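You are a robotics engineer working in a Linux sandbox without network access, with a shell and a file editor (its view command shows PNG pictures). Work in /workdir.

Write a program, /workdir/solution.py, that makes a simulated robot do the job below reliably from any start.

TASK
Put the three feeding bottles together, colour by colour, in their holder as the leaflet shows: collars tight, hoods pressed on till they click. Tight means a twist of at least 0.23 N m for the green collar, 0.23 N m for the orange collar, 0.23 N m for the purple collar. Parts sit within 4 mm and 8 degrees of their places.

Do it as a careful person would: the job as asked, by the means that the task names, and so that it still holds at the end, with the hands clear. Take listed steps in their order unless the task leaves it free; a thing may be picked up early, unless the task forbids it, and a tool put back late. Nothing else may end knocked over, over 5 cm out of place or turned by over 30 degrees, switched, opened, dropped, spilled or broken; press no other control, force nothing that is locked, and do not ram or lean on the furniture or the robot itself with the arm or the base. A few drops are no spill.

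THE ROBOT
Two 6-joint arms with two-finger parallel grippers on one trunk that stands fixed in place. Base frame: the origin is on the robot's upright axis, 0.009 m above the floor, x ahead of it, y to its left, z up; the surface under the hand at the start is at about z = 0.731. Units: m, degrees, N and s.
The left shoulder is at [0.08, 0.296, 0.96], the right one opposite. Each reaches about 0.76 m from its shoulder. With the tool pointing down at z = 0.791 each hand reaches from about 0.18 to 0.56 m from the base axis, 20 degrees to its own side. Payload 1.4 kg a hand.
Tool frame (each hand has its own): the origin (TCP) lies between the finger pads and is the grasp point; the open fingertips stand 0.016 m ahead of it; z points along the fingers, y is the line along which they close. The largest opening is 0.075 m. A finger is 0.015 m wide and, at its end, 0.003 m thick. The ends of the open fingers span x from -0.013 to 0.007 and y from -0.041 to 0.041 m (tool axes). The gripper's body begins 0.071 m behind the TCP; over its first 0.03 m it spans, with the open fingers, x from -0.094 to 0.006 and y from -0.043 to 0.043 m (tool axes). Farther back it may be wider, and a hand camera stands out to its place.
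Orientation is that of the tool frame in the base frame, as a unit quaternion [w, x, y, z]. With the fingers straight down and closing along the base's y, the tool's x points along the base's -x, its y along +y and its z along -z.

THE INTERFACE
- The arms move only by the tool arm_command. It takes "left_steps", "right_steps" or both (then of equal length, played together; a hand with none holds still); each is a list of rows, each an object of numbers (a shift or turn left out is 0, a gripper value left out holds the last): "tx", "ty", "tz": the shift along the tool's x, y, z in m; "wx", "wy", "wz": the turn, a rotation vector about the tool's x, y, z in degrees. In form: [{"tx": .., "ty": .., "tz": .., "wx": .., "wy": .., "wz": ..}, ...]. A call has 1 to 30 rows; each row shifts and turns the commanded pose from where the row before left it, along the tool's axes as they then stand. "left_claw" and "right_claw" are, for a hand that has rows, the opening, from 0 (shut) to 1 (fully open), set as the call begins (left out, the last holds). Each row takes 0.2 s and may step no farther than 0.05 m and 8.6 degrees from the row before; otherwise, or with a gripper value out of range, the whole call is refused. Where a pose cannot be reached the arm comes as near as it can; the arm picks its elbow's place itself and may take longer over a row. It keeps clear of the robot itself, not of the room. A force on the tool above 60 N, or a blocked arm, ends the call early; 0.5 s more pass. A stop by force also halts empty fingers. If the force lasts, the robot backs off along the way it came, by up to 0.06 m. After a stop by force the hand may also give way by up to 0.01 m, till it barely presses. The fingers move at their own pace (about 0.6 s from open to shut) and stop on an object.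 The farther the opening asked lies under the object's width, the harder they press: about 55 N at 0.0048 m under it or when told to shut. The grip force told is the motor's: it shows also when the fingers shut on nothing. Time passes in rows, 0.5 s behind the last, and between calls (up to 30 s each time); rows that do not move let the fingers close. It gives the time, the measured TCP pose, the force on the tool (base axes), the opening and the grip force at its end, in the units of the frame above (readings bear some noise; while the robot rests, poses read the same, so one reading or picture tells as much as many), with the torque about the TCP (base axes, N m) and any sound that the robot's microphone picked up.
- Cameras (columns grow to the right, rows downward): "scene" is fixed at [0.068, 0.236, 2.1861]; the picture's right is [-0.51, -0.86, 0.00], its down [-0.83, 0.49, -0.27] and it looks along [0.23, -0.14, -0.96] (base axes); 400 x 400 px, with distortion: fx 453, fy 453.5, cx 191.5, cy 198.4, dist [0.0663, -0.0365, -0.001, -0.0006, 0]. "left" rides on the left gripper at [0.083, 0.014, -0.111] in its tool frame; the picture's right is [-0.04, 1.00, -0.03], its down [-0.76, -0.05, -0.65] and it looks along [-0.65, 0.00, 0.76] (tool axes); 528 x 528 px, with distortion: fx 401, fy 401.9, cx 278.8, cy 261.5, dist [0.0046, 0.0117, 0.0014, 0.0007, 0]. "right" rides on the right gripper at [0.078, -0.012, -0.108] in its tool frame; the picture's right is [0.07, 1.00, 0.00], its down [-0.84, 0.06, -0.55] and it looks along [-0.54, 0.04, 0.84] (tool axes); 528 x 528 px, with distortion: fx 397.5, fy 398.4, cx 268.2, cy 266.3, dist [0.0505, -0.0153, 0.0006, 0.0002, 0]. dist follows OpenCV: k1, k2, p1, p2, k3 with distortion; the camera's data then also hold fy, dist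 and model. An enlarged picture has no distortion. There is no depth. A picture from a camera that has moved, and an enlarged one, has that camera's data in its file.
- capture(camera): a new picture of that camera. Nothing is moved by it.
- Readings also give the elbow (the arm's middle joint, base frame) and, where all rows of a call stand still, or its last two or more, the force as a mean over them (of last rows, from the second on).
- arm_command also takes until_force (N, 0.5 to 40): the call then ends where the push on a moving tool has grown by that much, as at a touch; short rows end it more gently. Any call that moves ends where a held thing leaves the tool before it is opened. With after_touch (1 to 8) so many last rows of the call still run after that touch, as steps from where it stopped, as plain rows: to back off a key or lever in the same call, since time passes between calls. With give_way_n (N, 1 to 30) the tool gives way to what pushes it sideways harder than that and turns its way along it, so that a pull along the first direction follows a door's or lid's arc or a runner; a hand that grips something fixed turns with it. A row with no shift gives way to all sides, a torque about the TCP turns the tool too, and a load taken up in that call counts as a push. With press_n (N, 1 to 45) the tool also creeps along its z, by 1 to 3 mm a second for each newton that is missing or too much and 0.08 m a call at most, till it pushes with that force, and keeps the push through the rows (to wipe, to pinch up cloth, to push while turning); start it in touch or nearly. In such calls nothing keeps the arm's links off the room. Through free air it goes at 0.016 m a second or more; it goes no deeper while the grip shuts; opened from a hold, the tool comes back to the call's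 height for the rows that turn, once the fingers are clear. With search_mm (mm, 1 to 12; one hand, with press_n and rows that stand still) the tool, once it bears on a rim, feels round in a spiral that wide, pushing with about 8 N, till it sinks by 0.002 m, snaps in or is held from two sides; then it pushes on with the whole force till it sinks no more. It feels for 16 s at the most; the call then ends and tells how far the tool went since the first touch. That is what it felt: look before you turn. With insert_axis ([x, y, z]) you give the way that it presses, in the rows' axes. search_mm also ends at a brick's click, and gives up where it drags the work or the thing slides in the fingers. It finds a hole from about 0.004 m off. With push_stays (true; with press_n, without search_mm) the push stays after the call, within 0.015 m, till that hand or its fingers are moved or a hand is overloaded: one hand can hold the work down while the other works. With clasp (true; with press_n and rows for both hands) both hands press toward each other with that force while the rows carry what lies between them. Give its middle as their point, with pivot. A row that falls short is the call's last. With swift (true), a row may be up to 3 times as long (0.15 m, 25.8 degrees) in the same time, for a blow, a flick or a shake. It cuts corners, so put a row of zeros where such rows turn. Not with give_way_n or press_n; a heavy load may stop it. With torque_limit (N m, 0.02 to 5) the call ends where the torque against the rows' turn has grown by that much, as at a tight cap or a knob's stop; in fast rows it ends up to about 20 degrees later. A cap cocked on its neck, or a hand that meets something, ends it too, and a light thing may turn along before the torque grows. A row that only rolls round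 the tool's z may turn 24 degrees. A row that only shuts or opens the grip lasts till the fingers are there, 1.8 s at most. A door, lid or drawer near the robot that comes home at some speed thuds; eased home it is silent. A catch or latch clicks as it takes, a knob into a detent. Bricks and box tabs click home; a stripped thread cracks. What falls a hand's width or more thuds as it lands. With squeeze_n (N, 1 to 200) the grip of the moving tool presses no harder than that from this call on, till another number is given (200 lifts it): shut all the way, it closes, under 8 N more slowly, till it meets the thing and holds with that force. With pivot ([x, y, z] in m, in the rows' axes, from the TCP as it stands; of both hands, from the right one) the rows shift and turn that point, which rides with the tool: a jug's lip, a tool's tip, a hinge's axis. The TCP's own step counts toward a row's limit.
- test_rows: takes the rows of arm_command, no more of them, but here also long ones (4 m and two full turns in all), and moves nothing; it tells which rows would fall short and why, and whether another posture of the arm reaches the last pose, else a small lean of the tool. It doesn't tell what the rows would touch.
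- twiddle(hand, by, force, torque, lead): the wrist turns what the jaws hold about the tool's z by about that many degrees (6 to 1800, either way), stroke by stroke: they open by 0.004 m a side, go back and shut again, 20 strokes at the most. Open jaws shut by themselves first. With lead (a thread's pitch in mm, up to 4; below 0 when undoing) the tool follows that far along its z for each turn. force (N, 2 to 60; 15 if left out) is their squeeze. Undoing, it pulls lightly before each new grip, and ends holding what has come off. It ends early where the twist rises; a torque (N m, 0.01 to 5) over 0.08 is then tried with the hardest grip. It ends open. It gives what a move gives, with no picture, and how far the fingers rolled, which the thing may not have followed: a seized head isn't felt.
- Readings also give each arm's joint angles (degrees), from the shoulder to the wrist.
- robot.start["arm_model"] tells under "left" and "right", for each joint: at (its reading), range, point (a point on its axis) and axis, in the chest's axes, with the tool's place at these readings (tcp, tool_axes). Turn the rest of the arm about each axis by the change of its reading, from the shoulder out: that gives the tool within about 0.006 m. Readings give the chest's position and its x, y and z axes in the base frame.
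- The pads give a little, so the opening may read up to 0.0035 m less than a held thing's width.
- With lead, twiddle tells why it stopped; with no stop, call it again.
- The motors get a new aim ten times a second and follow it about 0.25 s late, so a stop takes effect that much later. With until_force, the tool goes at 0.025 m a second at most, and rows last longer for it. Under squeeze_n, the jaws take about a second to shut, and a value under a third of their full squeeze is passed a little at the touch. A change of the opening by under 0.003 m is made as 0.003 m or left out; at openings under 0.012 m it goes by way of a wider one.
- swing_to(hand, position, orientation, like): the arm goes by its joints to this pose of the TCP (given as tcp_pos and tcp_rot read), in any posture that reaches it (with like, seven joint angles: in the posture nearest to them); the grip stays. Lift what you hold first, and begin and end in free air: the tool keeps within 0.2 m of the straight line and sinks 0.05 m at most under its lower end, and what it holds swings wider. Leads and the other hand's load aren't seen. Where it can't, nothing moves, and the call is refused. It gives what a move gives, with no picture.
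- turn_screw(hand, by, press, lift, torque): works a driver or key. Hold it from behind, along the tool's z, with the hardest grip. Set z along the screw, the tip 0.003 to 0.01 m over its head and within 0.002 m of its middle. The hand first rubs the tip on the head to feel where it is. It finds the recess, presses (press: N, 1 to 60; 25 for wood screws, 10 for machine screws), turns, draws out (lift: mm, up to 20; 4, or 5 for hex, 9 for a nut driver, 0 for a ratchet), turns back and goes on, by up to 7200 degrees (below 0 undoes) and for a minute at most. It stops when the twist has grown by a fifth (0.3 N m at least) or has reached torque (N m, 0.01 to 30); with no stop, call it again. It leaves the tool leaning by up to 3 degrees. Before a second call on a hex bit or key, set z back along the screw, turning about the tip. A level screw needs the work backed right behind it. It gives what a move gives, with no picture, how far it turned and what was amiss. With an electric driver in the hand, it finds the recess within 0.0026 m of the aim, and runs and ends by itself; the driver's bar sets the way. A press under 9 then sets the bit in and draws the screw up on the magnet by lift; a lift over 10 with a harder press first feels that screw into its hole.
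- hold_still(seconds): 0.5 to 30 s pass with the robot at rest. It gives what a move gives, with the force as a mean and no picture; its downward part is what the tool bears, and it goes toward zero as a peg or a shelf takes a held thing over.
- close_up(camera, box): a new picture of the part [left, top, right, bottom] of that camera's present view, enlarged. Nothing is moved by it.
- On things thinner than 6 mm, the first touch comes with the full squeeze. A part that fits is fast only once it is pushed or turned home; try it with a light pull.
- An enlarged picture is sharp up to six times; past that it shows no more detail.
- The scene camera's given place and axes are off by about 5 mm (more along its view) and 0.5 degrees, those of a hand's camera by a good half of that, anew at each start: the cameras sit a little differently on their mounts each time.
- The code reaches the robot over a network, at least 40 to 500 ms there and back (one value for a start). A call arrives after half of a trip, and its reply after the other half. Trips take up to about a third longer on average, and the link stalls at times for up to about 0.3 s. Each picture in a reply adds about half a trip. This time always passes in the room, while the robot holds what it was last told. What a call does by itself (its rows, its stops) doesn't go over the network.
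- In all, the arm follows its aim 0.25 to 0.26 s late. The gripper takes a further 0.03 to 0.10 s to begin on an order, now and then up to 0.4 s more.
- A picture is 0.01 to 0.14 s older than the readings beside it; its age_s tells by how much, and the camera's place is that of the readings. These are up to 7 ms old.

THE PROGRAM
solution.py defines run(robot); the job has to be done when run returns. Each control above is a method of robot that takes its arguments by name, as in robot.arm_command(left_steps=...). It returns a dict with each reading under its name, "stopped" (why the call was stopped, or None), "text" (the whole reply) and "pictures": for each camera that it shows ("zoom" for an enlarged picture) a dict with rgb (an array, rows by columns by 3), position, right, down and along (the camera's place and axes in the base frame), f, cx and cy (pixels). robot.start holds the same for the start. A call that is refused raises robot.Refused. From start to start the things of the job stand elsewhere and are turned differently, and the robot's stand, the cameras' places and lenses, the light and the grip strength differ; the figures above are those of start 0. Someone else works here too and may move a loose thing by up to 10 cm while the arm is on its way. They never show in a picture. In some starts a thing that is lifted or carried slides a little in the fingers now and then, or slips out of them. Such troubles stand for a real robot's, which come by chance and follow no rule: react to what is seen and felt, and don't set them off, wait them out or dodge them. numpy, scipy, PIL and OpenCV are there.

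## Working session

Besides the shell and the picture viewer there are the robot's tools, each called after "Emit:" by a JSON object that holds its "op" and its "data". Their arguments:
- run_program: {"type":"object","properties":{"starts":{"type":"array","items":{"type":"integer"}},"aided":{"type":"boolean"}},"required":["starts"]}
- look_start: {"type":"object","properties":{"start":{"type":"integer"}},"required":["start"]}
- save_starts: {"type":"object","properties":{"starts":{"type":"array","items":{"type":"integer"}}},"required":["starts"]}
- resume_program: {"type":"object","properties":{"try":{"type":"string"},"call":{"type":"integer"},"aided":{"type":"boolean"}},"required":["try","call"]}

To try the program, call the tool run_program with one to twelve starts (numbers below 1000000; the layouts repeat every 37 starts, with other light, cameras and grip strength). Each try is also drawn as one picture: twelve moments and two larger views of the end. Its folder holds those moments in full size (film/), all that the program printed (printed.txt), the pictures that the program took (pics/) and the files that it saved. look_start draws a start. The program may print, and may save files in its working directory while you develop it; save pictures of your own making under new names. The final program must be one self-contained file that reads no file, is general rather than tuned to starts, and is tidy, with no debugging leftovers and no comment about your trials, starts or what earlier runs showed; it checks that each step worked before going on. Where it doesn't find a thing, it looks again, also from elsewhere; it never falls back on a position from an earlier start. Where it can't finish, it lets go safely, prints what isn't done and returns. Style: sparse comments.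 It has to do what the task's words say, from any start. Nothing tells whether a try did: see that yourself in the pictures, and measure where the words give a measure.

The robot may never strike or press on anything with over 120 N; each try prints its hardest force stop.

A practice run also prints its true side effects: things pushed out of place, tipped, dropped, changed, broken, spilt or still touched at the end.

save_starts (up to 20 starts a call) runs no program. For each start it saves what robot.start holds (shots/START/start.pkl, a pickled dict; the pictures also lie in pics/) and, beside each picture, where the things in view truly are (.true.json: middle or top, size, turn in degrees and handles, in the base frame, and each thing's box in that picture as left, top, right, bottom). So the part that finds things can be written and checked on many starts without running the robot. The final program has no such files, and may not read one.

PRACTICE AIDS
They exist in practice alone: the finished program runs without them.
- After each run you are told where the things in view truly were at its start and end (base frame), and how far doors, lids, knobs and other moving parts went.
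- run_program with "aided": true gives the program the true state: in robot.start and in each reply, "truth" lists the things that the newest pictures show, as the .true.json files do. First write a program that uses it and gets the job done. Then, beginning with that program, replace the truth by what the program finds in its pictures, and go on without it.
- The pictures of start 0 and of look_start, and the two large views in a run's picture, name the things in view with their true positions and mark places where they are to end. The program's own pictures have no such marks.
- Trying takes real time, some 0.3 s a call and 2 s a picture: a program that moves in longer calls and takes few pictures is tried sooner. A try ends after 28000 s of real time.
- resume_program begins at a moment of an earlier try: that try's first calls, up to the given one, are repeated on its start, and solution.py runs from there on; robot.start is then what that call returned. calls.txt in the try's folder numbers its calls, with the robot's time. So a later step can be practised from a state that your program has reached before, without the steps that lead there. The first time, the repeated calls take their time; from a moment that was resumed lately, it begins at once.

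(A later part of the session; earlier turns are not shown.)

```bash
cd /workdir; sed -n 331,609p src/f_job.py
```

```text
        p, near = (T @ arm.load.T)[:3, 3], np.cross(UP, T[:3, 1])

        def at(shift, lean, up=0.0):
            return pose(near * shift + UP * up) @ turned(T, np.cross(UP, near) * lean * DEG, p)

        arm.glide(at(0, 0, 0.04))
        arm.glide(at(0.0025, 11, 0.015))
        arm.settle(at(0.0025, 11, 0.015), tries=3, point=arm.load.T[:3, 3])
        marks = [(0.0025, 11, 0.015), (0.0025, 11, 0), (-0.006, 11, 0), (-0.004, 0, 0), (0, 0, 0)]
        for start, end, force in zip(marks, marks[1:], (1, 1, 2, 4)):
            arm.follow(arm.shaken([arm.aim_for(at(*x), -force * UP, p) for x in np.linspace(start, end, 10)]))
            st(arm, 'hook', at(*end))  #DEV
        return (arm.tool @ arm.load.T)[2, 3] < p[2] + HOW["hood"].proud

    def lower(self, arm, stack):
        """Brings the load down on a stack, and gives the tool's pose there."""
        thing = arm.load.thing
        height = HOW[thing.kind].way * self.world.scale + 0.008
        R = self.hover(arm, thing, arm.load.T, self.seat(stack, thing), height)
        side = arm.tool[:3, 1] * [1, 1, 0]
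        for out, aside in ((0, 0), (-1.5, 0), (1.5, 0), (0, 2), (0, -2))[:5 if thing.kind == "nipple" else 2]:
            self.regard_load(arm, self.look(arm))
            if not self.sight(arm, stack if stack[1:] else sum(self.stacks, []) + stack):
                raise Trouble(f"the place for the {thing} isn't where it was")
            T = pose(self.seat(stack, thing) + (out * np.cross(side, UP) + aside * side) / 1000, R) @ inv(arm.load.T)
            if {"nipple": self.lay_in, "hood": self.hook_on}.get(thing.kind, self.push_in)(arm, T):
                return T
            self.snap(arm); brief(thing.kind[-6:], stack[0].colour + ' feed')  #DEV
            arm.follow(arm.ramp(arm.aim_for(pose(UP * 0.015) @ arm.tool), 4))
            arm.glide(pose(UP * height) @ T, 0.008)
        raise Trouble(f"the {thing} doesn't go down into its place")

    def press_home(self, arm, T):
        """Presses a hood down harder and harder till it clicks; what the arm can't keep up, it gives as a shove."""
        for force in (10, 16, 24, 32, 40, 48):
            if not arm.clicked:
                arm.follow(arm.ramp(arm.pressing(T, force), 4))
                st(arm, f'press {force}', T)  #DEV
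        for most in (0.26, 0.3, 0.34, 0.38):
            if not arm.clicked and arm.opening > 0.04:
                with suppress(Trouble):
                    arm.follow(arm.ramp(arm.pressing(T, 48), 5))
                    half, full = arm.ramp(arm.pressing(T, 65, most), 2)
                    arm.follow([half, full, full, half, arm.aim])
                st(arm, f'shove {most}', T)  #DEV
        arm.follow(arm.ramp(arm.pressing(T, 3), 5))
        return arm.clicked

    def install(self, stack):
        arm = next((a for a in self.arms if a.load), None) or self.fetch(stack)
        thing, arm.clicked = arm.load.thing, False
        T = self.lower(arm, stack)
        if thing.kind == "hood":
            thing.fast = self.press_home(arm, T)
        if thing.kind != "nipple":
            arm.glide(T)
        self.add(stack, thing)
        self.release(arm, thing, max(0.06, self.gape(thing)))
        if self.sits(self.look(arm), thing) < 0:
            raise Trouble(f"the {thing} doesn't seem to sit right")
        brief(thing.kind if thing.kind == 'nipple' else str(thing), stack[0].colour + ' feed', 'holder')  #DEV

    def refit(self, stack):
        """Takes off a hood that hasn't clicked, and puts it on again with the nearer arm, which presses harder."""
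        hood = stack[-1]
        _, arm, held = self.plan(hood, hood.p, hood.p, 100)
        self.pick(arm, hood, held)
        self.install(stack)
        if not hood.fast:
            raise Trouble(f"the {hood} doesn't click")

    def wrench_plan(self, collar, p):
        """The arm, grip and range of turns that suit screwing at p."""
        options, turns = [], np.arange(-60, 61, 5)
        for arm in self.arms:
            for tilt in range(0, 51, 5):
                held = self.grip(collar, tilt)
                _, room, gap = self.stances(arm, collar, held, p, 0.01, turns)
                entry = self.stance(arm, collar, held, p)[0] < np.inf
                ok = np.r_[False, (room > 8) & (gap > 0.002) & entry, False]
                for i, j in np.flatnonzero(np.diff(ok)).reshape(-1, 2):
                    cost = ((tilt - 10) / 15) ** 2 + 200 / (turns[j - 1] - turns[i] + 1) + 30 * flat(p, arm.base)
                    options += [(cost, arm, held, turns[j - 1], turns[i])] * int(j - i > 4)
        if not options:
            raise Trouble(f"the {collar} is out of reach")
        return min(options, key=lambda o: o[0])[1:]

    def screw_down(self, stack):
        """Runs a collar down stroke by stroke, pressing so that the bottle doesn't turn along."""
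        world, (ring, bottle, nipple, collar) = self.world, stack
        rise = UP * (SCREWED_DOWN - 0.001) * world.scale
        arm, held, first, last = self.wrench_plan(collar, ring.p + rise)
        log('wrench', arm.name, first, last, flat(bottle.p, arm.base))  #DEV
        self.hover(arm, collar, held, ring.p + rise, 0.065)
        self.look(arm)
        if not self.sight(arm, stack):
            raise Trouble(f"the {bottle} isn't where it was")
        stroke = self.stances(arm, collar, held, ring.p + rise, 0, np.linspace(first, last, (first - last) // 8 + 2))[0]
        arm.glide(pose(UP * 0.03) @ stroke[0], 0.006)
        for total in range(0, THREAD, first - last - 3):
            if total:
                arm.jaws(self.gape(collar))
                arm.follow(arm.shaken([arm.aim_for(T) for T in stroke[-2::-1]]))
            arm.settle(stroke[0], 0.002)
            self.shut(arm, collar)
            path = [arm.pressing(T, 18 + 5 * min(self.troubles, 3)) for T in stroke]
            arm.follow(arm.ramp(path[0], 3) + path[1:] + path[-1:])
            st(arm, 'stroke', stroke[-1])  #DEV
            arm.follow(arm.ramp(arm.pressing(stroke[-1], 2), 4))
            arm.glide(stroke[-1])
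            collar.rise = max(SCREWED_DOWN, collar.rise / world.scale - PITCH * (first - last) / 360) * world.scale
        self.release(arm, collar, self.gape(collar))
        world.loosen([s[0] for s in self.stacks])
        sights = (self.misfit(view, collar) for view in self.glances(stack))
        proud = next((up for quality, _, up, _ in sights if quality > 0.6), 0.0055)
        brief(str(collar), collar.colour + ' feed', 'holder')  #DEV
        if proud > 0.002:
            collar.rise += proud
            raise Trouble(f"the {collar} hasn't run down")
        for part in (collar, nipple, bottle):
            world.remove(part)
            stack.remove(part)
        self.parts["collar"].remove(collar)
        self.parts["nipple"].remove(nipple)
        bottle.kind = CLOSED
        log('closed', bottle.colour)  #DEV
        self.add(stack, bottle)

    def tighten(self, stack):
        """Lifts a bottle by its collar and twists that tight, while the other hand holds the body."""
        bottle = stack[1]
        _, arm, held = self.plan(bottle, bottle.p, bottle.p)
        helper = arm.partner
        self.pick(arm, bottle, held)
        place = [0.34 - 0.015 * (self.troubles % 3), arm.side * 0.03, self.world.height(TABLE) + 0.205]
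        S = pose(place, rot([-arm.side * 38 * DEG, 0, 0]))
        hold = S @ pose(UP * 0.022, attitude(arm.side * 90 * DEG, 100 * DEG)) @ pose(-PAD)
        lead = np.arctan2(*inv(arm.load.T)[1::-1, 1]) - np.pi / 2

        def at(turn):
            return S @ pose(R=rot(UP * ((turn - arm.side * 20) * DEG - lead))) @ inv(arm.load.T)

        self.go(arm, at(25))
        self.regard_load(arm, self.snap(arm))
        arm.settle(at(25), 0.002)
        self.go(helper, hold @ pose(-UP * 0.07), OPEN)
        try:
            helper.glide(hold, 0.006)
            helper.settle(hold, 0.002)
            self.snap(helper); brief(bottle.colour)  #DEV
            self.shut(helper, bottle)
            bottle.fast = self.wring(arm, helper, at, S[:3, 2])
            self.snap(helper); brief(bottle.colour)  #DEV
        finally:
            with suppress(Trouble):
                arm.jaws(0)
            helper.jaws(OPEN)
            helper.glide(hold @ pose(-UP * 0.07), 0.012)
            self.park(helper)
        self.install(stack)
        if not bottle.fast:
            raise Trouble(f"the {bottle.colour} collar doesn't get tight")

    def wring(self, arm, helper, at, axis):
        """Twists till both hands feel well over the tight torque, taking a new grip where the wrist runs out."""
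        for _ in range(8):
            turn, twists = 25, [0]
            while turn > -24 and twists[-1] < 1.6 * TIGHT:
                turn -= 3.5 if twists[-1] < 0.1 else 1.5
                path = arm.ramp(arm.aim_for(at(turn)), 2)
                arm.follow(path + path[-1:] * 2)
                twists.append(min(arm.moment @ axis, -helper.moment @ axis))
                log('wring', turn, arm.moment @ axis, -helper.moment @ axis)  #DEV
            arm.relax()
            if twists[-1] >= 1.6 * TIGHT or min(twists[-4:]) > 1.2 * TIGHT:
                return True
            arm.jaws(self.gape(arm.load.thing))
            arm.follow(arm.shaken([arm.aim_for(at(x)) for x in np.linspace(turn, 25, 8)]))
            arm.settle(at(25), 0.002)
            self.shut(arm, arm.load.thing)
        return False

    def inspect(self, stack):
        """Looks a stack over: finds it again if it has been moved, and strikes off what doesn't sit right."""
        world, ring, seen = self.world, stack[0], set()
        for hunted in (False, True):
            belief = 0
            for view in self.glances(stack):
                seen |= set(stack) & set(view.matches)
                belief += max(self.sits(view, stack[-1]), -0.15)
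                if belief > 0.12:
                    break
            if belief > 0 or stack[-1] in seen and stack[-1].fast:
                return
            if seen or hunted:
                break
            for thing in stack:
                world.remove(thing)
            self.hunt(ring, [(t.shape, t.rise) for t in stack[1:]])
            for thing in stack[1:]:
                world.mount(thing, ring, thing.rise)
        for thing in stack[-1 if seen - {ring} else 1:]:
            world.remove(thing)
            stack.remove(thing)

    def free_hands(self):
        """Notes what has slipped out, and lifts the hands clear."""
        world = self.world
        for arm in self.arms:
            with suppress(Trouble):
                arm.relax()
            if arm.load and arm.opening < 0.004:
                st(arm, 'recover'); self.snap(arm); brief(arm.load.thing.kind[-6:])  #DEV
                world.put(arm.load.thing, arm.tool @ arm.load.T)
                world.remove(arm.load.thing)
                arm.load = None
            if arm.tool[2, 3] < world.height(TRAY) + 0.16:
                if not arm.load:
                    arm.jaws(max(0.05, min(OPEN, arm.opening + 0.02)))
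                self.rise(arm, 0.06)

    def recover(self):
        """Empties the hands, checks the stacks and finds whatever has gone astray."""
        self.free_hands()
        for stack in self.stacks:
            self.inspect(stack)
        for arm in self.arms:
            if arm.load:
                self.put_away(arm)
        for thing in self.lost([t for kind in KINDS for t in self.parts[kind]]):
            self.hunt(thing)
            for stack in self.stacks:
                off = np.linalg.norm((thing.p - self.seat(stack, thing)) * [1, 1, 1.4])
                if thing in self.wanted(stack) and thing.R[2, 2] > np.cos(6 * DEG) and off < 0.0035:
                    self.add(stack, thing)

    def assemble(self):
        """Takes the step that is most behind, till a last look shows all three bottles done."""
        unsure, best = bool(self.lost(sum(self.parts.values(), []))), 0
        while self.troubles < 7:
            try:
                if unsure:
                    self.recover()
                stack = min(self.stacks, key=stage)
                if stage(stack) == len(STEPS):
                    return
                {3: self.tighten, 4: self.screw_down, 6: self.refit}.get(stage(stack), self.install)(stack)
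                unsure = min(map(stage, self.stacks)) == len(STEPS)
                progress = sum({3: 4, 4: 3}.get(stage(s), stage(s)) for s in self.stacks)
                if progress > best:
                    self.troubles, best = 0, progress
                if len(set(map(stage, self.stacks))) == 1: checkpoint(self, f's{stage(stack)}')  #DEV
            except Trouble as trouble:
                print(f"{trouble}; looking again")
                self.troubles, unsure = self.troubles + 1, True
                log('TROUBLE', trouble); checkpoint(self, 'trouble')  #DEV

    def finish(self):
        """Lets go of everything, gets the hands clear and tells what isn't done."""
        with suppress(Trouble):
            self.free_hands()
        for arm in self.arms:
            with suppress(Trouble):
                if arm.load:
                    self.put_away(arm)
                self.park(arm)
        for stack in self.stacks:
            print(f"{stack[0].colour}: " + ("done" if stage(stack) == len(STEPS) else "not done, " + STEPS[stage(stack)]))


def run(robot):
    job = Job(robot)
    try:
        job.survey()
        report(job); checkpoint(job, 'survey')  #DEV
        job.assemble()
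    except Trouble as trouble:
        print(trouble)
    job.finish()
```

```bash
cd /workdir; cat src/e_look.py
```

```text
# ---------------------------------------------------------------- looking and getting about

# Bearing, distance and turn of the looks that cover an arm's side of the table.
OUTLOOK = ((0, 0.3, 0), (-40, 0.38, 0), (-5, 0.45, 0), (-10, 0.2, 0), (-45, 0.55, 0), (30, 0.27, 0), (-40, 0.22, 0),
           (15, 0.5, 0), (5, 0.22, 60), (-20, 0.6, 0), (0, 0.42, 45), (-30, 0.45, -45), (25, 0.42, -45),
           (-25, 0.3, 45), (40, 0.45, 0))


class Load:
    """A thing in a hand, and its pose T in the tool frame."""

    def __init__(self, thing, T):
        self.thing, self.T = thing, T


class Cell:
    """The two arms in their surroundings."""

    def __init__(self, robot):
        self.robot, self.world = robot, World()
        self.arms = self.left, self.right = Arm(robot, "left"), Arm(robot, "right")
        self.left.partner, self.right.partner = self.right, self.left
        self.troubles, self.dice = 0, np.random.default_rng(0)
        self.parts = {kind: [Thing(kind, "cream" if kind == "nipple" else c) for c in COLOURS]
                      for kind in ("ring",) + KINDS}
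        self.stacks = [[ring] for ring in self.parts["ring"]]

    def whim(self, count=None):
        """A random extra cost, so that a step that has failed is tried in another way."""
        return 2 * max(self.troubles - 1, 0) * self.dice.random(count)

    def balls(self, arm, T, opening, load=None):
        own = hand_balls(opening)
        if load:
            shape, s = load.thing.shape, self.world.scale
            rim = [(shape.radius * np.cos(a), shape.radius * np.sin(a), z) for a in np.arange(8) * np.pi / 4
                   for z in (0, shape.height / 2)] + [(0, 0, 0)]
            own = np.vstack([own, np.c_[apply(load.T, np.array(rim) * s), np.full(len(rim), 0.002)]])
        X = own[:, :3] @ np.swapaxes(T[..., :3, :3], -1, -2) + T[..., None, :3, 3]
        hand = np.concatenate([X, np.broadcast_to(own[:, 3:], X.shape[:-1] + (1,))], -1)
        return np.concatenate([hand, arm_balls(arm.base, inverse(arm.base, T))], -2)

    def clearance(self, arm, T, opening=OPEN, ignore=(), load=None):
        """The room round the arm; that to the beam under the shoulders counts as the robot reckons it."""
        q = np.median(arm.cal.joints(T).reshape(-1, 6), 0)
        reckoned = self.balls(arm, T @ inv(arm.cal.tool(q)) @ arm.tcp(q), opening, load)
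        return np.minimum(gaps(self.world, self.balls(arm, T, opening, load), ignore),
                          box_gap(reckoned[..., :3], *BEAM) - reckoned[..., 3]).min(-1)

    def routes(self, arm, goal):
        """Joint paths to a posture, the direct one first, then over higher and nearer ways."""
        def lifted(q, up, back):
            for share in (1, 0.7, 0.4, 0.2):
                T = arm.tcp(q)
                T[:3, 3] += share * (UP * up - back * np.r_[np.cos(q[0]), np.sin(q[0]), 0])
                via = inverse(arm.base, T)
                if slack(via) > -12 * DEG:
                    return np.clip(via, LOW, HIGH)
            return q

        yield arm.eased(arm.aim, goal)
        for up, back in ((0.04, 0), (0.08, 0.01), (0.12, 0.03), (0.1, 0.1), (0.18, 0.08), (0.24, 0.14)):
            stops = [arm.aim, lifted(arm.aim, up, back), lifted(goal, up, back), goal]
            yield [q for a, b in zip(stops, stops[1:]) for q in arm.eased(a, b)]

    def go(self, arm, T, opening=None, ignore=()):
        """Takes the tool through free air to the true pose T."""
        rated = []
        for path in self.routes(arm, arm.cal.joints(T) - arm.droop):
            poses = np.array([arm.cal.tool(q) for q in path])
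            gap = self.clearance(arm, poses, max(opening or 0, arm.opening), ignore, arm.load)
            ends = [gap[i] - 0.003 + 0.15 * np.linalg.norm(poses[:, :2, 3] - poses[i, :2, 3], axis=1) for i in (0, -1)]
            spare = (gap - np.minimum(np.minimum(*ends), 0.03)).min()
            if spare >= 0 and arm.allowed(path):
                return arm.travel(path, opening=opening)
            if spare < 0 < gap[2:].min(initial=1):
                rated.append((spare, path))
        for _, path in sorted(rated, key=lambda r: -r[0]):
            if arm.allowed(path):
                log('tight route', _)  #DEV
                return arm.travel(path, opening=opening)
        raise Trouble(f"no free way for the {arm.name} arm")

    def park(self, arm):
        heading = arm.side * 35 * DEG
        T = pose(arm.base + rot(UP * heading) @ [0.24, 0, 0.06], attitude(heading, 10 * DEG))
        if np.linalg.norm(arm.tool[:3, 3] - T[:3, 3]) > 0.05:
            self.go(arm, T)

    def snap(self, arm):
        view = View(self.world, arm.cal, self.robot.capture(camera=arm.name)["pictures"][arm.name], arm.opening,
                    arm.load)
        if arm.opening > 0.07 and len(arm.cal.tips) < 12:
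            arm.cal.note_fingertips(*view.picture.fingertips(arm.cal.given_mount, arm.opening))
        return view

    def look(self, arm, reach=10):
        world, view = self.world, self.snap(arm)
        world.register(view, reach)
        if world.surveyed:
            seen = {t.place for t in view.matches}
            groups = [[t for t in world.things if t.place is place]
                      for place in dict.fromkeys(t.place for t in view.missed) if place not in seen]
            if sum(world.recapture(view, group) for group in groups):
                world.register(view, reach)
            del world.views[world.surveyed:-24]
        arm.read, arm.play = view.read, view.play.x
        show(view)  #DEV
        return view

    def viewpoint(self, arm, point, distance, turn=0, tilt=15, roll=0):
        """A tool pose whose camera shows the point, as near to the wished distance and attitude as can be."""
        bearing = np.arctan2(*(point - arm.base)[1::-1])
        wishes = np.array([(d, a, b, c) for d in (1, 0.85, 0.7, 1.25, 1.6) for a in range(-90, 91, 15)
                           for b in range(-15, 51, 5) for c in {roll, roll / 2, 0}])
        mount = arm.cal.mount
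        sight = mount[:3, :3] @ unit(np.array([0, -0.3, 1]))
        T = np.array([pose(point, attitude(bearing + a * DEG, b * DEG, c * DEG))
                      @ pose(-mount[:3, 3] - sight * d * distance) for d, a, b, c in wishes])
        low = (self.balls(arm, T, OPEN) @ [0, 0, 1, -1]).min(-1) - self.world.height(TRAY)
        ok = (slack(arm.cal.joints(T)) > 2 * DEG) & (self.clearance(arm, T, load=arm.load) > 0.035)
        ok &= low > (0.15 if self.world.bench is not None else np.where(np.hypot(T[:, 0, 3], T[:, 1, 3]) > 0.5, 0.31, 0.2))
        if not ok.any():
            raise Trouble(f"the {arm.name} camera can't be brought to look there")
        cost = (((wishes - [1, turn, tilt, roll]) / [0.15, 30, 15, 40]) ** 2).sum(1)
        return T[np.argmin(np.where(ok, cost, np.inf))]

    def visit(self, arm, *wish, **more):
        try:
            self.go(arm, self.viewpoint(arm, *wish, **more), None if arm.load else OPEN)
        except Trouble as trouble:
            log('visit', trouble)  #DEV
            return False
        return True

    def lost(self, things):
        return [t for t in things if t not in self.world.things]

    def sightings(self, view, things):
        found = []
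        for thing in {str(t): t for t in things}.values():
            level = HOLDER if thing.kind == "ring" else TRAY
            found += [(thing, view, match, level) for match in self.world.sweep(view, thing, thing.colour, level)]
        return found

    def adopt(self, sightings, things):
        """Enters the likeliest sighting of each lost thing into the map."""
        world = self.world
        spots = [view.standing(t.shape, apply(match.T, t.shape.middle), level)[:3, 3] for t, view, match, level in sightings]
        support = [match.quality + 0.04 * min(3, sum(str(t) == str(like) and flat(p, spot) < 0.02 and m.quality > 0.58
                                                     for (t, _, m, _), p in zip(sightings, spots)))
                   for (like, _, match, _), spot in zip(sightings, spots)]
        used = []
        for i in np.argsort(support)[::-1]:
            like, view, match, level = sightings[i]
            thing = next((t for t in self.lost(things) if str(t) == str(like)), None)
            apart = all(flat(t.p, spots[i]) > 0.8 * (t.shape.radius + like.shape.radius) for t in world.things)
            if thing and apart and support[i] > 0.73 and self.within_reach(spots[i]) and not view.explains(like, match):
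                world.put(thing, pose(spots[i]), level, 1.0)
                view.matches[thing] = match
                used.append(i)
                log('adopt', thing, thing.p, match.quality, support[i])  #DEV
        sightings[:] = [s for i, s in enumerate(sightings) if i not in used]
        world.adjust(3, 5)
        return bool(used)

    def unseen(self, views, centre, spread):
        """The place about a centre of which the views have shown least."""
        offsets = np.mgrid[-3:3:25j, -3:3:25j].reshape(2, -1).T
        grid = np.c_[centre[:2] + offsets * spread, np.full(len(offsets), self.world.height(TRAY) + 0.02)]
        chance = np.exp(-0.5 * (offsets ** 2).sum(1)) * self.within_reach(grid)
        for view in views:
            chance *= np.where(view.shows(grid), 0.2, 1)
        return grid[np.argmax(gaussian_filter(chance.reshape(25, 25), 0.15 / spread, mode="constant"))]

    def within_reach(self, points):
        near = np.min([np.linalg.norm((points - arm.base)[..., :2], axis=-1) for arm in self.arms], 0) < 0.72
        return near & (points[..., 0] > 0.12) & (leaflet_gap(self.world, points) > -0.04)

    def outlook(self, arm, things, views):
        """Where to look next, and from which side: all over the arm's side, and beside the like of what is missing."""
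        for i, (bearing, far, turn) in enumerate(OUTLOOK):
            yield np.r_[(arm.base + rot(UP * bearing * arm.side * DEG) @ [far, 0, 0])[:2], self.world.height(TRAY)], turn
            for kind in sorted({t.kind for t in self.lost(things)}) * (i % 2):
                fellows = [t.p for t in self.world.things if t.kind == kind]
                if fellows and self.lost(self.parts[kind]):
                    yield self.unseen(views, np.mean(fellows, 0), 0.08), 30 * (i % 3 - 1)

    def scan(self, arm, things):
        """Looks about till each of the things has been seen from two places."""
        world, views, sightings = self.world, [], []
        for point, turn in self.outlook(arm, things, views):
            unsure = [t for t in things if sum(t in v.matches for v in views) < 2]
            if not self.lost(things):
                if not unsure:
                    return
                point, turn = unsure[0].middle, 30 * (len(views) % 3 - 1)
            if not self.visit(arm, point, 0.45 if self.lost(things) else 0.35, turn, 0):
                continue
            views.append(self.look(arm, 16 if any(v.matches for v in world.views if v.cal is arm.cal) else 40))
            for thing in world.things:
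                if sum((thing in v.missed) - (thing in v.matches) for v in world.views) >= 0:
                    log('doubt', thing)  #DEV
                    world.forget(thing)
            sightings += self.sightings(views[-1], self.lost(things))
            if self.adopt(sightings, things):
                for view in views:
                    world.register(view, 16)
        for thing in self.lost(things):
            fellows = [t.p for t in world.things if t.kind == thing.kind]
            if not fellows or thing.kind == "ring" and arm is self.right:
                raise Trouble(f"the {thing} can't be found")
            thing.place = Unknown(np.mean(fellows, 0), [1.0] * 3)

    def calibrate(self, arm, things):
        """Looks at known things in very different postures, which brings out the arm's errors."""
        wishes = ((0.3, 45, 20, 0), (0.28, -45, 25, 0), (0.26, 0, 5, -60), (0.28, 0, 10, 60), (0.25, 0, 40, 0))
        for wish, group in zip(wishes, [things] * 3 + [self.parts["ring"]] * 2):
            if self.visit(arm, np.mean([t.middle for t in group], 0), *wish):
                self.look(arm, 16)
        for view in [v for v in self.world.views if v.cal is arm.cal]:
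            self.world.register(view)

    def survey(self):
        world, parts = self.world, self.parts
        for arm in self.arms:
            arm.anchor()
        for arm, things in ((self.left, parts["bottle"] + parts["nipple"]), (self.right, parts["collar"] + parts["hood"])):
            self.park(arm.partner)
            self.scan(arm, parts["ring"] + things)
            centre = parts["ring"][1].p
            world.bench = pose(centre, rot(UP * 0.7 * np.arctan2(centre[1], centre[0])))
            self.calibrate(arm, things)
        left, right = (np.median([t.p for t in parts[kind]], 0) for kind in ("nipple", "collar"))
        world.bench = pose(parts["ring"][1].p, rot(UP * np.arctan2(right[0] - left[0], left[1] - right[1])))
        self.aisle = (left + right) / 2
        world.surveyed = len(world.views)

    def sight(self, arm, things):
        """Whether one of the things is seen in its place, from here or else from farther off."""
        if any(t in self.world.views[-1].matches for t in things):
            return True
        back = arm.tool
        seen = self.visit(arm, things[-1].middle, 0.26) and set(things) & set(self.look(arm).matches)
        if seen:
            self.go(arm, back)
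        return bool(seen)

    def viewer(self, point):
        """The free arm that is best placed to look at a point; the other one makes way."""
        arm = min(self.arms, key=lambda a: bool(a.load) + abs(flat(point, a.base) - 0.35))
        self.park(arm.partner)
        return arm

    def likeliest(self, view, thing, T, riders):
        """The best match for a thing near a pose, also if it leans or is upside down."""
        shape, middle = thing.shape, apply(T, thing.shape.middle)
        others = [(rider, view.seen(pose(UP * rise) @ T)) for rider, rise in riders] + view.others()

        def tried(lean, toward):
            guess = view.seen(turned(T, T[:3, :3] @ rot(UP * toward * DEG) @ [lean * DEG, 0, 0], middle))
            match = view.picture.find(shape, thing.colour, guess, 50, others, 0.15)
            return view.picture.fit(shape, thing.colour, match.T, others, 0.15)

        best = tried(0, 0)
        if best.quality < 0.8 and thing.kind != "ring":
            leans = [(lean, a) for lean, step in ((18, 60), (38, 45), (180, 360)) for a in range(0, 360, step)]
            rival = max((tried(*lean) for lean in leans), key=lambda m: m.quality * min(1, m.shown / 0.5))
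            best = rival if rival.quality > best.quality + 0.12 else best
        return best

    def examine(self, arm, thing, T, riders):
        """Checks a sighting from close by and enters the thing into the map if it holds."""
        world, shape, sights = self.world, thing.shape, []
        for turn, tilt in ((-40, 10), (40, 10), (0, 35), (0, -5)):
            if len(sights) == 2 or not self.visit(arm, apply(T, shape.middle), 0.24, turn, tilt):
                continue
            view = self.look(arm)
            match = self.likeliest(view, thing, T, riders)
            log('examine', thing, match.quality, match.shown, view.placed(match.T)[:3, 3], view.placed(match.T)[:3, 2])  #DEV
            if match.quality > 0.55 and match.shown > 0.25:
                sights.append((view, match))
                T = view.placed(match.T)
            elif match.shown > 0.6 and match.quality < 0.4 and not sights:
                break
        if len(sights) < 2:
            return False
        axis = unit(sum(v.placed(m.T)[:3, 2] * m.shown for v, m in sights))
        world.put(thing, pose(T[:3, 3], np.eye(3) if axis[2] > np.cos(5 * DEG) else rot(swing(UP, axis))), None, 0.02)
        for view, match in sights:
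            own = view.placed(match.T)[:3, :3]
            match.X = match.X @ (thing.R.T @ rot(swing(own[:, 2], thing.R[:, 2])) @ own).T
            view.matches[thing] = match
        world.adjust(3, 5)
        log('examined', thing, thing.p, thing.R[:, 2], [m.miss for _, m in sights], (thing.p[2] - world.height(TRAY)) * 1000); brief(thing.kind[-6:])  #DEV
        twin = any(np.linalg.norm(t.middle - thing.middle) < 0.02 for t in world.things
                   if t is not thing and t.colour == thing.colour)
        aloft = thing.middle[2] - shape.depth(thing.R) - world.height(TRAY)
        propped = any(flat(t.middle, thing.middle) < 0.065 for t in world.things if t is not thing)
        if twin or max(m.miss for _, m in sights) > 2 or not -0.015 < aloft < (0.16 if propped else 0.015):
            world.forget(thing)
            return False
        level = min((TRAY, TABLE, HOLDER), key=lambda z: abs(world.height(z) - thing.p[2]))
        if thing.R[2, 2] == 1 and abs(world.height(level) - thing.p[2]) < 0.003:
            thing.level = level
        return True

    def hunt(self, thing, riders=()):
        """Searches for a thing that has been moved or has fallen, outward from where it last was."""
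        world, last = self.world, np.r_[thing.middle[:2], self.world.height(TRAY) + 0.03]
        if thing.level == HOLDER and self.examine(self.viewer(last), thing, thing.T, riders):
            return
        lying = rot([0, (113 if thing.kind == "nipple" else 90) * DEG, 0])
        fallen = [rot(UP * a * DEG) @ lying for a in range(0, 360, 30)] + [rot([0, np.pi, 0])]
        level, postures = (HOLDER, [[np.eye(3)]]) if thing.kind == "ring" else (TRAY, [[np.eye(3)], fallen])
        views = []
        for i in range(16):
            point = self.unseen(views, last, 0.03 + 0.01 * i) if i else last
            arm = self.viewer(point)
            if not self.visit(arm, point, 0.36, (0, 50, -50)[i % 3], -10 * (i % 4 > 0)):
                continue
            view = self.look(arm)
            views.append(view)
            for attitudes in postures:
                for key in (thing.colour, None):
                    matches = world.sweep(view, thing, key, level, attitudes, riders)
                    log('hunt', thing, len(attitudes), key, [(round(float(m.quality), 2), view.placed(m.T)[:3, 3]) for m in matches])  #DEV
                    poses = [view.placed(match.T) for match in sorted(matches, key=lambda m: -m.quality)]
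                    if any(self.examine(arm, thing, T, riders) for T in poses[:2] if self.within_reach(T[:3, 3])):
                        return
            brief(thing.kind[-6:])  #DEV
        raise Trouble(f"the {thing} can't be found")
```

```bash
cd /workdir; cat src/c_world.py
```

```text
# ---------------------------------------------------------------- the map and the arms' true geometry

TRAY, TABLE, HOLDER = 0.0, -0.004, 0.0043
PLAY = np.array([0.2, 0.1, 0.08, 0.12, 0.15, 0.12]) * DEG


class Unknown:
    """Numbers to be estimated, with the spread of their prior."""

    def __init__(self, value, spread):
        self.x = np.array(value, float)
        self.prior, self.spread = self.x.copy(), np.array(spread, float)


class Thing:
    """A part or a ring of the holder. With a level it stands upright; a ring and its parts share one place."""

    def __init__(self, kind, colour):
        self.kind, self.colour, self.fast = kind, colour, False
        self.place, self.rise, self.R, self.level = None, 0.0, np.eye(3), None

    def __str__(self):
        return self.kind if self.kind == "nipple" else f"{self.colour} {self.kind}"

    @property
    def shape(self):
        return SHAPES[self.kind]

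    @property
    def p(self):
        return self.place.x + UP * self.rise

    @property
    def T(self):
        return pose(self.p, self.R)

    @property
    def middle(self):
        return apply(self.T, self.shape.middle)


class Calibration:
    """How an arm truly stands at given readings: joint offsets, base shift and turn, sag and camera mount."""

    def __init__(self, base, mount):
        self.base, self.given_mount, self.tips, self.casts = base, mount, [], []
        self.error = Unknown(np.zeros(20), np.r_[np.array([1, 1, 1.5, 3, 3, 3]) * DEG, [0.01] * 3,
                                                 np.array([0.4, 1.2, 0.2]) * DEG, np.array([0.04, 0.25]) * DEG,
                                                 [0.003] * 3, [0.4 * DEG] * 3])
        self.error.x[12:14] = self.error.prior[12:14] = np.array([0.05, 0.45]) * DEG

    def note_fingertips(self, shift, sure):
        if sure > 0.8 and np.abs(shift).max() < 0.012:
            self.tips.append(shift)
            self.error.prior[14:17] = np.median(self.tips, 0)
            self.error.spread[14:17] = 0.0006 if len(self.tips) > 2 else 0.002

    @property
    def mount(self):
        return pose(self.error.x[14:17], rot(self.error.x[17:20])) @ self.given_mount

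    @property
    def stand(self):
        return pose(self.error.x[6:9]) @ turned(np.eye(4), self.error.x[9:12], self.base)

    def loads(self, q):
        return gravity_torque(self.base, q)[:, None] * np.repeat(np.eye(2), 3, 0)

    def offsets(self, q):
        return self.error.x[:6] + self.loads(q) @ self.error.x[12:14]

    def tool(self, q):
        return self.stand @ chain(self.base, q + self.offsets(q))[0]

    def joints(self, T):
        """The readings at which the tool truly has the pose T (or each of many similar poses)."""
        q = inverse(self.base, inv(self.stand) @ T)
        return q - self.offsets(np.median(q.reshape(-1, 6), 0))

    def camera(self, q):
        """The camera's pose, and its shift and turn (own axes) by the errors and by the joints' play."""
        tool, points, axes = chain(self.base, q + self.offsets(q))
        C = tool @ self.mount

        def turn(axes, points):
            return np.c_[np.cross(axes, C[:3, 3] - points) @ C[:3, :3], axes @ C[:3, :3]].T

        def shift(axes):
            return np.c_[axes @ C[:3, :3], 0 * axes].T

        joints, own = turn(axes, points), tool[:3, :3].T
        return self.stand @ C, np.hstack([joints, shift(np.eye(3)), turn(np.eye(3), self.base),
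                                          joints @ self.loads(q), shift(own), turn(own, tool[:3, 3]), joints])


class View:
    """A picture with the posture that it was taken in and the landmarks matched in it."""

    def __init__(self, world, cal, pic, opening, load):
        self.world, self.cal, self.load = world, cal, load
        self.read = inverse(cal.base, camera_pose(pic) @ inv(cal.given_mount))
        cal.casts.append(colour_cast(pic["rgb"]))
        self.picture = Picture(pic, cal.mount, opening, np.median(cal.casts[:12], 0))
        self.play = Unknown(np.zeros(6), PLAY)
        self.matches, self.missed = {}, []

    @property
    def tool(self):
        return self.cal.tool(self.read + self.play.x)

    @property
    def camera(self):
        return self.tool @ self.cal.mount

    def seen(self, T):
        T = inv(self.camera) @ T
        return pose(T[:3, 3] / self.world.scale, T[:3, :3])

    def placed(self, T):
        return self.camera @ pose(T[:3, 3] * self.world.scale, T[:3, :3])

    def on_level(self, x, z):
        """Where the line of sight through x meets the height z."""
        C = self.camera
        d = C[:3, :3] @ unit(x)
        return C[:3, 3] + d * (z - C[2, 3]) / min(d[2], -0.05)

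    def standing(self, shape, x, level, R=np.eye(3)):
        """The pose of a shape that rests on a level, if its middle is seen toward x."""
        s = self.world.scale
        return pose(self.on_level(x, self.world.height(level) + shape.depth(R) * s) - R @ shape.middle * s, R)

    def others(self, but=None):
        held = [(self.load.thing.shape, self.tool @ self.load.T)] if self.load and self.load.thing is not but else []
        return [(shape, self.seen(T)) for shape, T in [(t.shape, t.T) for t in self.world.things if t is not but] + held]

    def shows(self, points):
        x = apply(inv(self.camera), points) / self.world.scale
        within = np.abs(self.picture.project(x) / self.picture.size - 0.5).max(1) < 0.46
        return within & (np.linalg.norm(x, axis=1) < 0.6) & self.picture.open_to(x, self.others())

    def explains(self, like, match, share=1.0):
        """Whether the colour of a match belongs to another thing that is known."""
        sight = unit(apply(match.T, like.shape.painted.mean(0)))
        alike = [t for t in self.world.things if t.colour == like.colour or (like.kind, t.kind) == ("nipple", CLOSED)]
        return any(np.linalg.norm(np.cross(sight, apply(self.seen(t.T), t.shape.painted)), axis=1).min()
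                   < share * t.shape.radius for t in alike)


class World:
    def __init__(self):
        self.common = Unknown([1.0, 0.745], [0.06, 0.02])
        self.things, self.views = [], []
        self.bench, self.surveyed = None, 0

    @property
    def scale(self):
        return self.common.x[0]

    def height(self, level):
        return self.common.x[1] + level * self.scale

    def remove(self, thing):
        """Takes a thing off the map; the views so far keep it as it stood."""
        former = copy.copy(thing)
        for view in self.views:
            if thing in view.matches:
                view.matches[former] = view.matches.pop(thing)
        self.things = [t for t in self.things if t is not thing]

    def forget(self, thing):
        """Strikes out a thing that was seen by mistake."""
        for view in self.views:
            view.matches.pop(thing, None)
            view.missed = [t for t in view.missed if t is not thing]
        self.remove(thing)

    def put(self, thing, T, level=None, spread=0.002):
        self.remove(thing)
        thing.place, thing.rise, thing.level = Unknown(T[:3, 3], [spread] * 3), 0.0, level
        thing.R = T[:3, :3] if level is None else np.eye(3)
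        self.things.append(thing)

    def mount(self, thing, ring, rise):
        self.put(thing, ring.T, HOLDER)
        thing.place, thing.rise = ring.place, rise

    def loosen(self, things):
        """Frees things that may have shifted a little from the views so far."""
        for place in dict.fromkeys(t.place for t in things):
            fresh = Unknown(place.x, [0.003] * 3)
            for thing in [t for t in self.things if t.place is place]:
                self.remove(thing)
                thing.place = fresh
                self.things.append(thing)

    def adjust(self, rounds=2, tolerance=1.0):
        """Bundle adjustment of the landmarks, the scale and both arms over all views."""
        levels = {t.place: t.level for v in self.views for t in v.matches}
        unknowns = [self.common, *dict.fromkeys(v.cal.error for v in self.views), *levels,
                    *(v.play for v in self.views)]
        ends = np.cumsum([len(u.x) for u in unknowns])
        index = {u: np.arange(e - len(u.x), e) for u, e in zip(unknowns, ends)}
        for _ in range(rounds):
            H = np.diag(np.concatenate([u.spread ** -2 for u in unknowns]))
            g = np.concatenate([(u.x - u.prior) / u.spread ** 2 for u in unknowns])
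            for place, level in levels.items():
                if level is None:
                    continue
                i = np.r_[index[place][2], 0, 1]
                J = np.array([1, -level, -1]) / 0.0003
                r = (place.x[2] - self.height(level)) / 0.0003
                w = 1 / (1 + (r / 4 / tolerance) ** 2)
                H[np.ix_(i, i)] += w * np.outer(J, J)
                g[i] += w * J * r
            for v in self.views:
                C, moves = v.cal.camera(v.read + v.play.x)
                for t, match in v.matches.items():
                    T = inv(C) @ t.T
                    T[:3, 3] /= self.scale
                    r, J = v.picture.misses(match, T)
                    match.miss = np.sqrt(np.average(r * r, weights=match.w))
                    Hm, gm = normal_equations(J, r, match.w)
                    D = np.zeros((6, 30))
                    D[:3, :26] = np.cross(T[:3, 3], moves[3:].T).T - moves[:3] / self.scale
                    D[3:, :26] = -moves[3:]
                    D[:3, 26:] = np.c_[C[:3, :3].T, -T[:3, 3]] / self.scale
                    i = np.r_[index[v.cal.error], index[v.play], index[t.place], 0]
                    w = 0.5 / (1 + (match.miss / tolerance) ** 2)
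                    H[np.ix_(i, i)] += w * D.T @ Hm @ D
                    g[i] += w * D.T @ gm
            step = np.linalg.solve(H, g)
            for u in unknowns:
                u.x = u.x - step[index[u]]

    def register(self, view, reach=10):
        """Matches the landmarks where they are expected in a view and adjusts everything to it."""
        picture, things, others = view.picture, self.things, view.others()
        marks = [i for i, t in enumerate(things) if picture.visible(*others[i])[-1] > 0.25]
        if marks:
            total = sum(picture.scores(things[i].shape, things[i].colour, others[i][1], reach,
                                       others[:i] + others[i + 1:]) for i in marks)
            by = 2 * (np.array(cv2.minMaxLoc(cv2.GaussianBlur(total, (0, 0), reach / 12))[3]) - reach)
            turn = picture.shift(np.mean([unit(others[i][1][:3, 3]) for i in marks], 0), by * (total.max() > 0.03))
            others[:len(things)] = [(shape, turn @ T) for shape, T in others[:len(things)]]
        fits = {things[i]: picture.fit(things[i].shape, things[i].colour, others[i][1], others[:i] + others[i + 1:],
                                       reaches=(reach / 2, 3, 2, 2)) for i in marks}
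        view.fits = fits  #DEV
        matches = {t: m for t, m in fits.items() if m.quality > 0.5 and m.quality * m.shown > 0.15}
        filled = {t.place for t in matches if t.kind != "ring"}
        matches = {t: m for t, m in matches.items() if t.kind != "ring" or t.place not in filled}
        if view not in self.views:
            self.views.append(view)
        view.matches = matches
        self.adjust(1, 5)
        self.adjust(2)
        shifted = [t for t, m in matches.items() if m.miss > 0.9 and m.quality > 0.7]
        if shifted and self.surveyed:
            view.matches = {}
            self.loosen(shifted)
            view.matches = matches
            self.adjust(1, 5)
            self.adjust(2)
        for v in self.views:
            v.matches = {t: m for t, m in v.matches.items() if m.miss < 1.5}
        view.missed = [t for t, m in fits.items() if m.quality < 0.45 and m.shown > 0.5]

    def recapture(self, view, things):
        """Follows things that share a place to where a view shows them, if that is close by."""
        picture, shifts = view.picture, []
        for t in things:
            T, middle = view.seen(t.T), apply(t.T, t.shape.middle * self.scale)
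            reach = min(40, int(4 / np.linalg.norm(T[:3, 3])))
            shifts += [view.on_level(apply(G, t.shape.middle), middle[2]) - middle for key in (t.colour, None)
                       for score, G in picture.peaks(t.shape, key, T, reach, view.others(t)) if score > 0.05]
        place, start = things[0].place, things[0].place.x

        def quality(shift):
            place.x = start + shift
            fits = [picture.fit(t.shape, t.colour, view.seen(t.T), view.others(t)) for t in things]
            place.x = start
            return max(m.quality * min(1, m.shown / 0.4) for m in fits)

        best, shift = max(((quality(s), s) for s in shifts if np.linalg.norm(s) < 0.025), key=lambda r: r[0],
                          default=(0, 0))
        log('recapture', things[-1], best, shift * 1000)  #DEV
        if best > 0.6:
            self.loosen(things)
            things[0].place.x = things[0].place.prior = start + shift
        return best > 0.6

    def sweep(self, view, thing, key, level, attitudes=(np.eye(3),), riders=()):
        """Searches a whole view for a thing; riders are shapes that stand on it, with their heights."""
        picture, shape, peaks, taken, found = view.picture, thing.shape, [], [], []
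        grid = np.array([(u, v) for u in range(44, picture.size[0], 88) for v in range(44, picture.size[1], 88)])
        for T in (view.standing(shape, ray, level, R) for ray in picture.rays(grid) for R in attitudes):
            if flat(T[:3, 3], view.camera[:3, 3]) < 0.6:
                peaks += picture.peaks(shape, key, view.seen(T), 28, count=3)
        for score, T in sorted(peaks, key=lambda p: -p[0]):
            if score < 0.06 or len(taken) == 7 + 2 * len(attitudes):
                break
            if view.explains(thing, Match(T), 0.5):
                continue
            T = view.standing(shape, apply(T, shape.middle), level, view.placed(T)[:3, :3])
            if all(flat(T[:3, 3], S[:3, 3]) > 0.012 or T[:3, 2] @ S[:3, 2] < 0.99 for S in taken):
                taken.append(T)
                others = [(rider, view.seen(pose(UP * rise) @ T)) for rider, rise in riders] + view.others()
                match = picture.fit(shape, thing.colour, view.seen(T), others, 0.04 if abs(T[2, 2]) > 0.99 else 0.2)
                T = view.standing(shape, apply(match.T, shape.middle), level, T[:3, :3])
                size = np.linalg.norm(view.seen(T)[:3, 3]) / np.linalg.norm(match.T[:3, 3])
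                if match.quality > 0.5 and match.shown > (0.3 if riders else 0.5) and 0.85 < size < 1.17:
                    found.append(match)
        return [match for match in found if not view.explains(thing, match, 0.7)]
```

```bash
cd /workdir; cat tmp/fork_out.txt | cut -c1-220 | tail -30; ps aux | grep toy | cut -c1-200 | head; cat L T TR; cat dev/mv.py
```

```text
5 bottle 0 OK 121 hits 0 ['the green bottle slipped out of the left hand; loo']
5 bottle 1 OK 153 hits 0 ['the green bottle slipped out of the left hand; loo']
5 bottle 2 OK 119 hits 0 ['the green bottle slipped out of the left hand; loo']
5 bottle 3 FAILED 1149 hits 0 ['the green bottle slipped out of the left hand; loo', "the green bottle can't be stood up; looking again"]
5 bottle 4 OK 128 hits 0 ['the green bottle slipped out of the left hand; loo']
5 bottle 5 OK 153 hits 0 ['the green bottle slipped out of the left hand; loo']
agent    11913  0.0  0.0   3528  2408 ?        S    11:35   0:00 xargs -P2 -L1 bash -c timeout 3000 python3 dev/toy.py $0 "$@" 2>&1 | tail -7 | cut -c1-160
agent    11916  0.0  0.1   5260  4188 ?        S    11:35   0:00 bash -c timeout 3000 python3 dev/toy.py $0 "$@" 2>&1 | tail -7 | cut -c1-160 23 slip:nipple:lie
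agent    11925  0.0  0.0   7696  3232 ?        S    11:35   0:00 timeout 3000 python3 dev/toy.py 23 slip:nipple:lie
agent    12171  0.0  0.1   5260  4120 ?        S    11:42   0:00 bash -c timeout 3000 python3 dev/toy.py $0 "$@" 2>&1 | tail -7 | cut -c1-160 9 slip:hood:lie
agent    12172  0.0  0.0   7696  3228 ?        S    11:42   0:00 timeout 3000 python3 dev/toy.py 9 slip:hood:lie
agent    12192  0.0  0.0   4320  2660 ?        S    11:43   0:00 grep toy
#!/bin/bash
cut -c1-260 /workdir/runs/$1/log.txt | sed "s/  */ /g; s/'//g; s/name: //; s/centre: //; s/\[ /[/g; s/ \]/]/g"
#!/bin/bash
# ./T run from to
./L $1 | awk -v a=$2 -v b=$3 '{n=substr($1,2)+0} n>=a && n<=b' | grep -v "${4:-settle}" | cut -c1-${W:-190}
#!/bin/bash
# ./TR run k before after [pattern]: log round the k-th trouble
n=$(./L $1 | grep TROUBLE | sed -n "$2p" | sed 's/^\[\([0-9]*\).*/\1/'); ./T $1 $((n-$3)) $((n+$4)) "${5:-CHECKPOINT}"
# mv.py run from to names... : calls in which a thing moved by > 4 mm or tilted
import pickle,sys,numpy as np
st,n0,calls=pickle.load(open(f'/workdir/runs/{sys.argv[1]}/calls.pkl','rb')); last={}
for i,(n,k,r) in enumerate(calls,n0+1):
    if not isinstance(r,dict): continue
    out=[]
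    for x in r.get('truth') or []:
        if any(w in x['name'] for w in sys.argv[4:]):
            v=np.r_[x['centre'],x['tilt']/2000]; key=x['name']
            if 'nipple' in key:
                if any(np.linalg.norm(v-o)<.004 for o in last.setdefault(key,[])[-12:]): continue
                last[key].append(v)
            elif key in last and np.linalg.norm(v-last[key])<.004: continue
            else: last[key]=v
            out.append(f"{key[0]}{key.split()[-1][:3]} {v[0]*1000:.0f},{v[1]*1000:.0f},{v[2]*1000:.0f} t{x['tilt']}")
    if out and int(sys.argv[2])<=i<=int(sys.argv[3]):
        a='left' if 'left_steps' in k or k.get('hand',k.get('camera'))=='left' else 'right'
        print(i,n[:3],a[0],len(k.get(a+'_steps',[])),np.int32(np.array(r.get(a+'_tcp_pos',[]))*1000),r.get(a+'_force',''),r.get(a+'_gripper_width',''),' | '.join(out))
```

```bash
cd /workdir; for r in 044_start28 044_start25 044_start31 044_start34; do echo == $r; grep -n "TROUBLE" runs/$r/log.txt 2>/dev/null | cut -c1-170 | head -12; done; ls runs/044_start28 | head -30
```

```text
== 044_start28
265:[305 642.8] TROUBLE the left arm was stopped (stopped in row 1 (left hand): the held thing left the tool; the commanded pose is now the measured one)
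379:[417 921.3] TROUBLE the nipple wasn't gripped right
581:[622 1399.2] TROUBLE the nipple wasn't gripped right
789:[807 1826.0] TROUBLE the nipple can't be found
840:[862 1954.3] TROUBLE the nipple wasn't gripped right
1170:[1181 2719.4] TROUBLE the nipple can't be found
1436:[1430 3334.2] TROUBLE the nipple can't be found
== 044_start25
109:[134 264.8] TROUBLE the purple bottle slipped out of the left hand
227:[230 496.2] TROUBLE the purple bottle wasn't gripped right
367:[336 760.6] TROUBLE the purple bottle can't be found
479:[407 949.9] TROUBLE the purple bottle can't be found
601:[487 1157.0] TROUBLE the purple bottle can't be found
717:[561 1341.0] TROUBLE the purple bottle can't be found
821:[620 1494.1] TROUBLE the purple bottle can't be found
== 044_start31
81:[98 182.4] TROUBLE the green bottle doesn't seem to sit right
201:[189 407.7] TROUBLE the green bottle can't be found
313:[264 609.1] TROUBLE the green bottle can't be found
423:[333 802.5] TROUBLE the green bottle can't be found
529:[409 1007.7] TROUBLE the green bottle can't be found
643:[501 1248.8] TROUBLE the green bottle can't be found
749:[577 1445.3] TROUBLE the green bottle can't be found
== 044_start34
229:[279 695.4] TROUBLE the purple collar wasn't gripped right
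243:[303 741.3] TROUBLE the purple collar isn't where it was
504:[751 1963.4] TROUBLE the right arm was stopped (stopped in row 4 (right hand): the arm was blocked; the commanded pose is now the measured one)
548:[814 2125.0] TROUBLE the left arm was stopped (stopped in row 4 (left hand): the arm was blocked; the commanded pose is now the measured one)
955:[1167 3174.6] TROUBLE the orange hood isn't where it was
1150:[1347 3594.0] TROUBLE the orange hood can't be found
1417:[1594 4159.6] TROUBLE the orange hood can't be found
1471:[1645 4274.8] TROUBLE the left arm can't get there with the orange hood
1489:[1667 4316.2] TROUBLE the left arm can't get there with the orange hood
calls.pkl
calls.txt
ck_100_survey.pkl
ck_1181_trouble.pkl
ck_1430_trouble.pkl
ck_233_s1.pkl
ck_305_trouble.pkl
ck_417_trouble.pkl
ck_622_trouble.pkl
ck_807_trouble.pkl
ck_862_trouble.pkl
film
film.png
kept.pkl
log.txt
pics
printed.txt
solution.py
```

```bash
cd /workdir; W=190 ./TR 044_start31 1 22 3; python3 dev/mv.py 044_start31 70 125 bottle holder
```

```text
[76 127.5] settle [-2.23 -0.81 -2.44] [-0.06 0.32 1.12 -0.47 -0.08 0.08]
[77 130.3] settle [-1.7 1.28 -1.34] [0.16 0.03 1.43 -0.83 -0.31 0.02]
[78 133.2] settle [-1.71 0.79 -1.29] [0.12 0.08 1.1 -0.59 -0.24 0.03]
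[79 136.0] settle [-0.22 -1.02 0.75] [-0.03 0.09 0.35 -0.13 -0.12 0.12]
[80 137.9] shut 0.0367 gap 0.003 F [-1.6 0.3 0.5] M [0.04 0.03 0.02] open 35.7 31.8
[81 137.9] T bottle [0.688, 0.238] z0.742 yaw2.0 tilt0 
[82 141.5] hover left green bottle [0.565 -0.026 0.747] 0.0 [-31.9 50.1 73.4 11.8 -1. 0.1]
[86 149.4] view or:0.81/0.1 [0.01 -0.01 -0.01 -0.01 0. 0.]
[86 149.4] T bottle [0.567, -0.023] z0.786 yaw-35.0 tilt0 
[86 149.4] held green bottle 0.8873 [0.272 -0.138 -0.635] [0.132 0.374 -0.132]
[88 155.9] settle [-1.83 2.28 -3.6] [0.08 0.48 0.77 -0.12 -0.01 -0.01]
[89 158.7] settle [-1.64 1.76 -3.66] [0.12 0.65 0.77 -0.15 -0.15 0.12]
[90 162.2] settle [-0.9 -0.26 1.62] [0.02 -0.04 0.66 -0.06 -0.24 -0.15]
[92 169.8] push 0 err [-1.23 -0.04 -0.82] [0.2 0.1 0.4] gap 0.031 F [-1. 0.4 3.7] M [0. 0.06 0.01] open 35.7 30.6
[96 178.8] release green bottle 0.8996
[98 182.4] recapture green bottle 0.0665 [11.4 -1.9 0.]
[98 182.4] view gr:0.80!0.1 gb:0.00!0.8 or:0.86/0.2 [-0.02 0.01 0. -0. 0.01 -0.01]
[98 182.4] misfit green bottle 0.0849 0.7914 [-0.2 -3.15 -2.44] [-0.961 -0.143 0.]
[98 182.4] TROUBLE the green bottle doesnt seem to sit right
82 arm l 14 [680 238 869] [-1.6, 1.1, -2.2] 0.0357 gbot 683,238,822 t2
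84 arm l 19 [565 -13 916] [0.5, -0.4, 0.6] 0.0357 gbot 570,-15,869 t0
85 arm l 13 [564 -19 882] [1.1, -0.5, -0.4] 0.0357 gbot 567,-23,834 t0
87 arm l 13 [563 -16 868] [-0.6, 0.8, -1.0] 0.0357 gbot 566,-19,819 t1
90 arm l 14 [564 -18 860] [-0.3, 0.5, -0.4] 0.0357 gbot 568,-22,812 t0
91 arm l 19 [565 -19 844] [-0.6, 0.3, 0.2] 0.0357 gbot 569,-22,796 t0
94 arm l 2 [562 -21 843] [-1.3, 0.8, -1.1] 0.0595 bhol 552,-90,753 t0 | gbot 571,-17,795 t0
97 arm l 13 [561 -21 867] [0.8, -0.6, -1.6] 0.0595 gbot 570,-14,817 t2
100 arm l 2 [560 -22 866] [-1.2, -0.3, -0.8] 0.0744 gbot 575,-7,817 t2
101 arm l 15 [559 -21 920] [1.0, 0.1, -1.3] 0.0744 gbot 573,-8,870 t3
104 arm l 23 [ 267  441 1019] [1.3, -0.5, 0.6] 0.0744 gbot 235,448,975 t33
109 arm r 7 [523 -97 944] [2.2, 1.5, 0.2] 0.075 gbot 236,451,972 t30
115 arm r 7 [499 -54 938] [4.1, 2.0, 0.7] 0.075 gbot 237,454,970 t25
```

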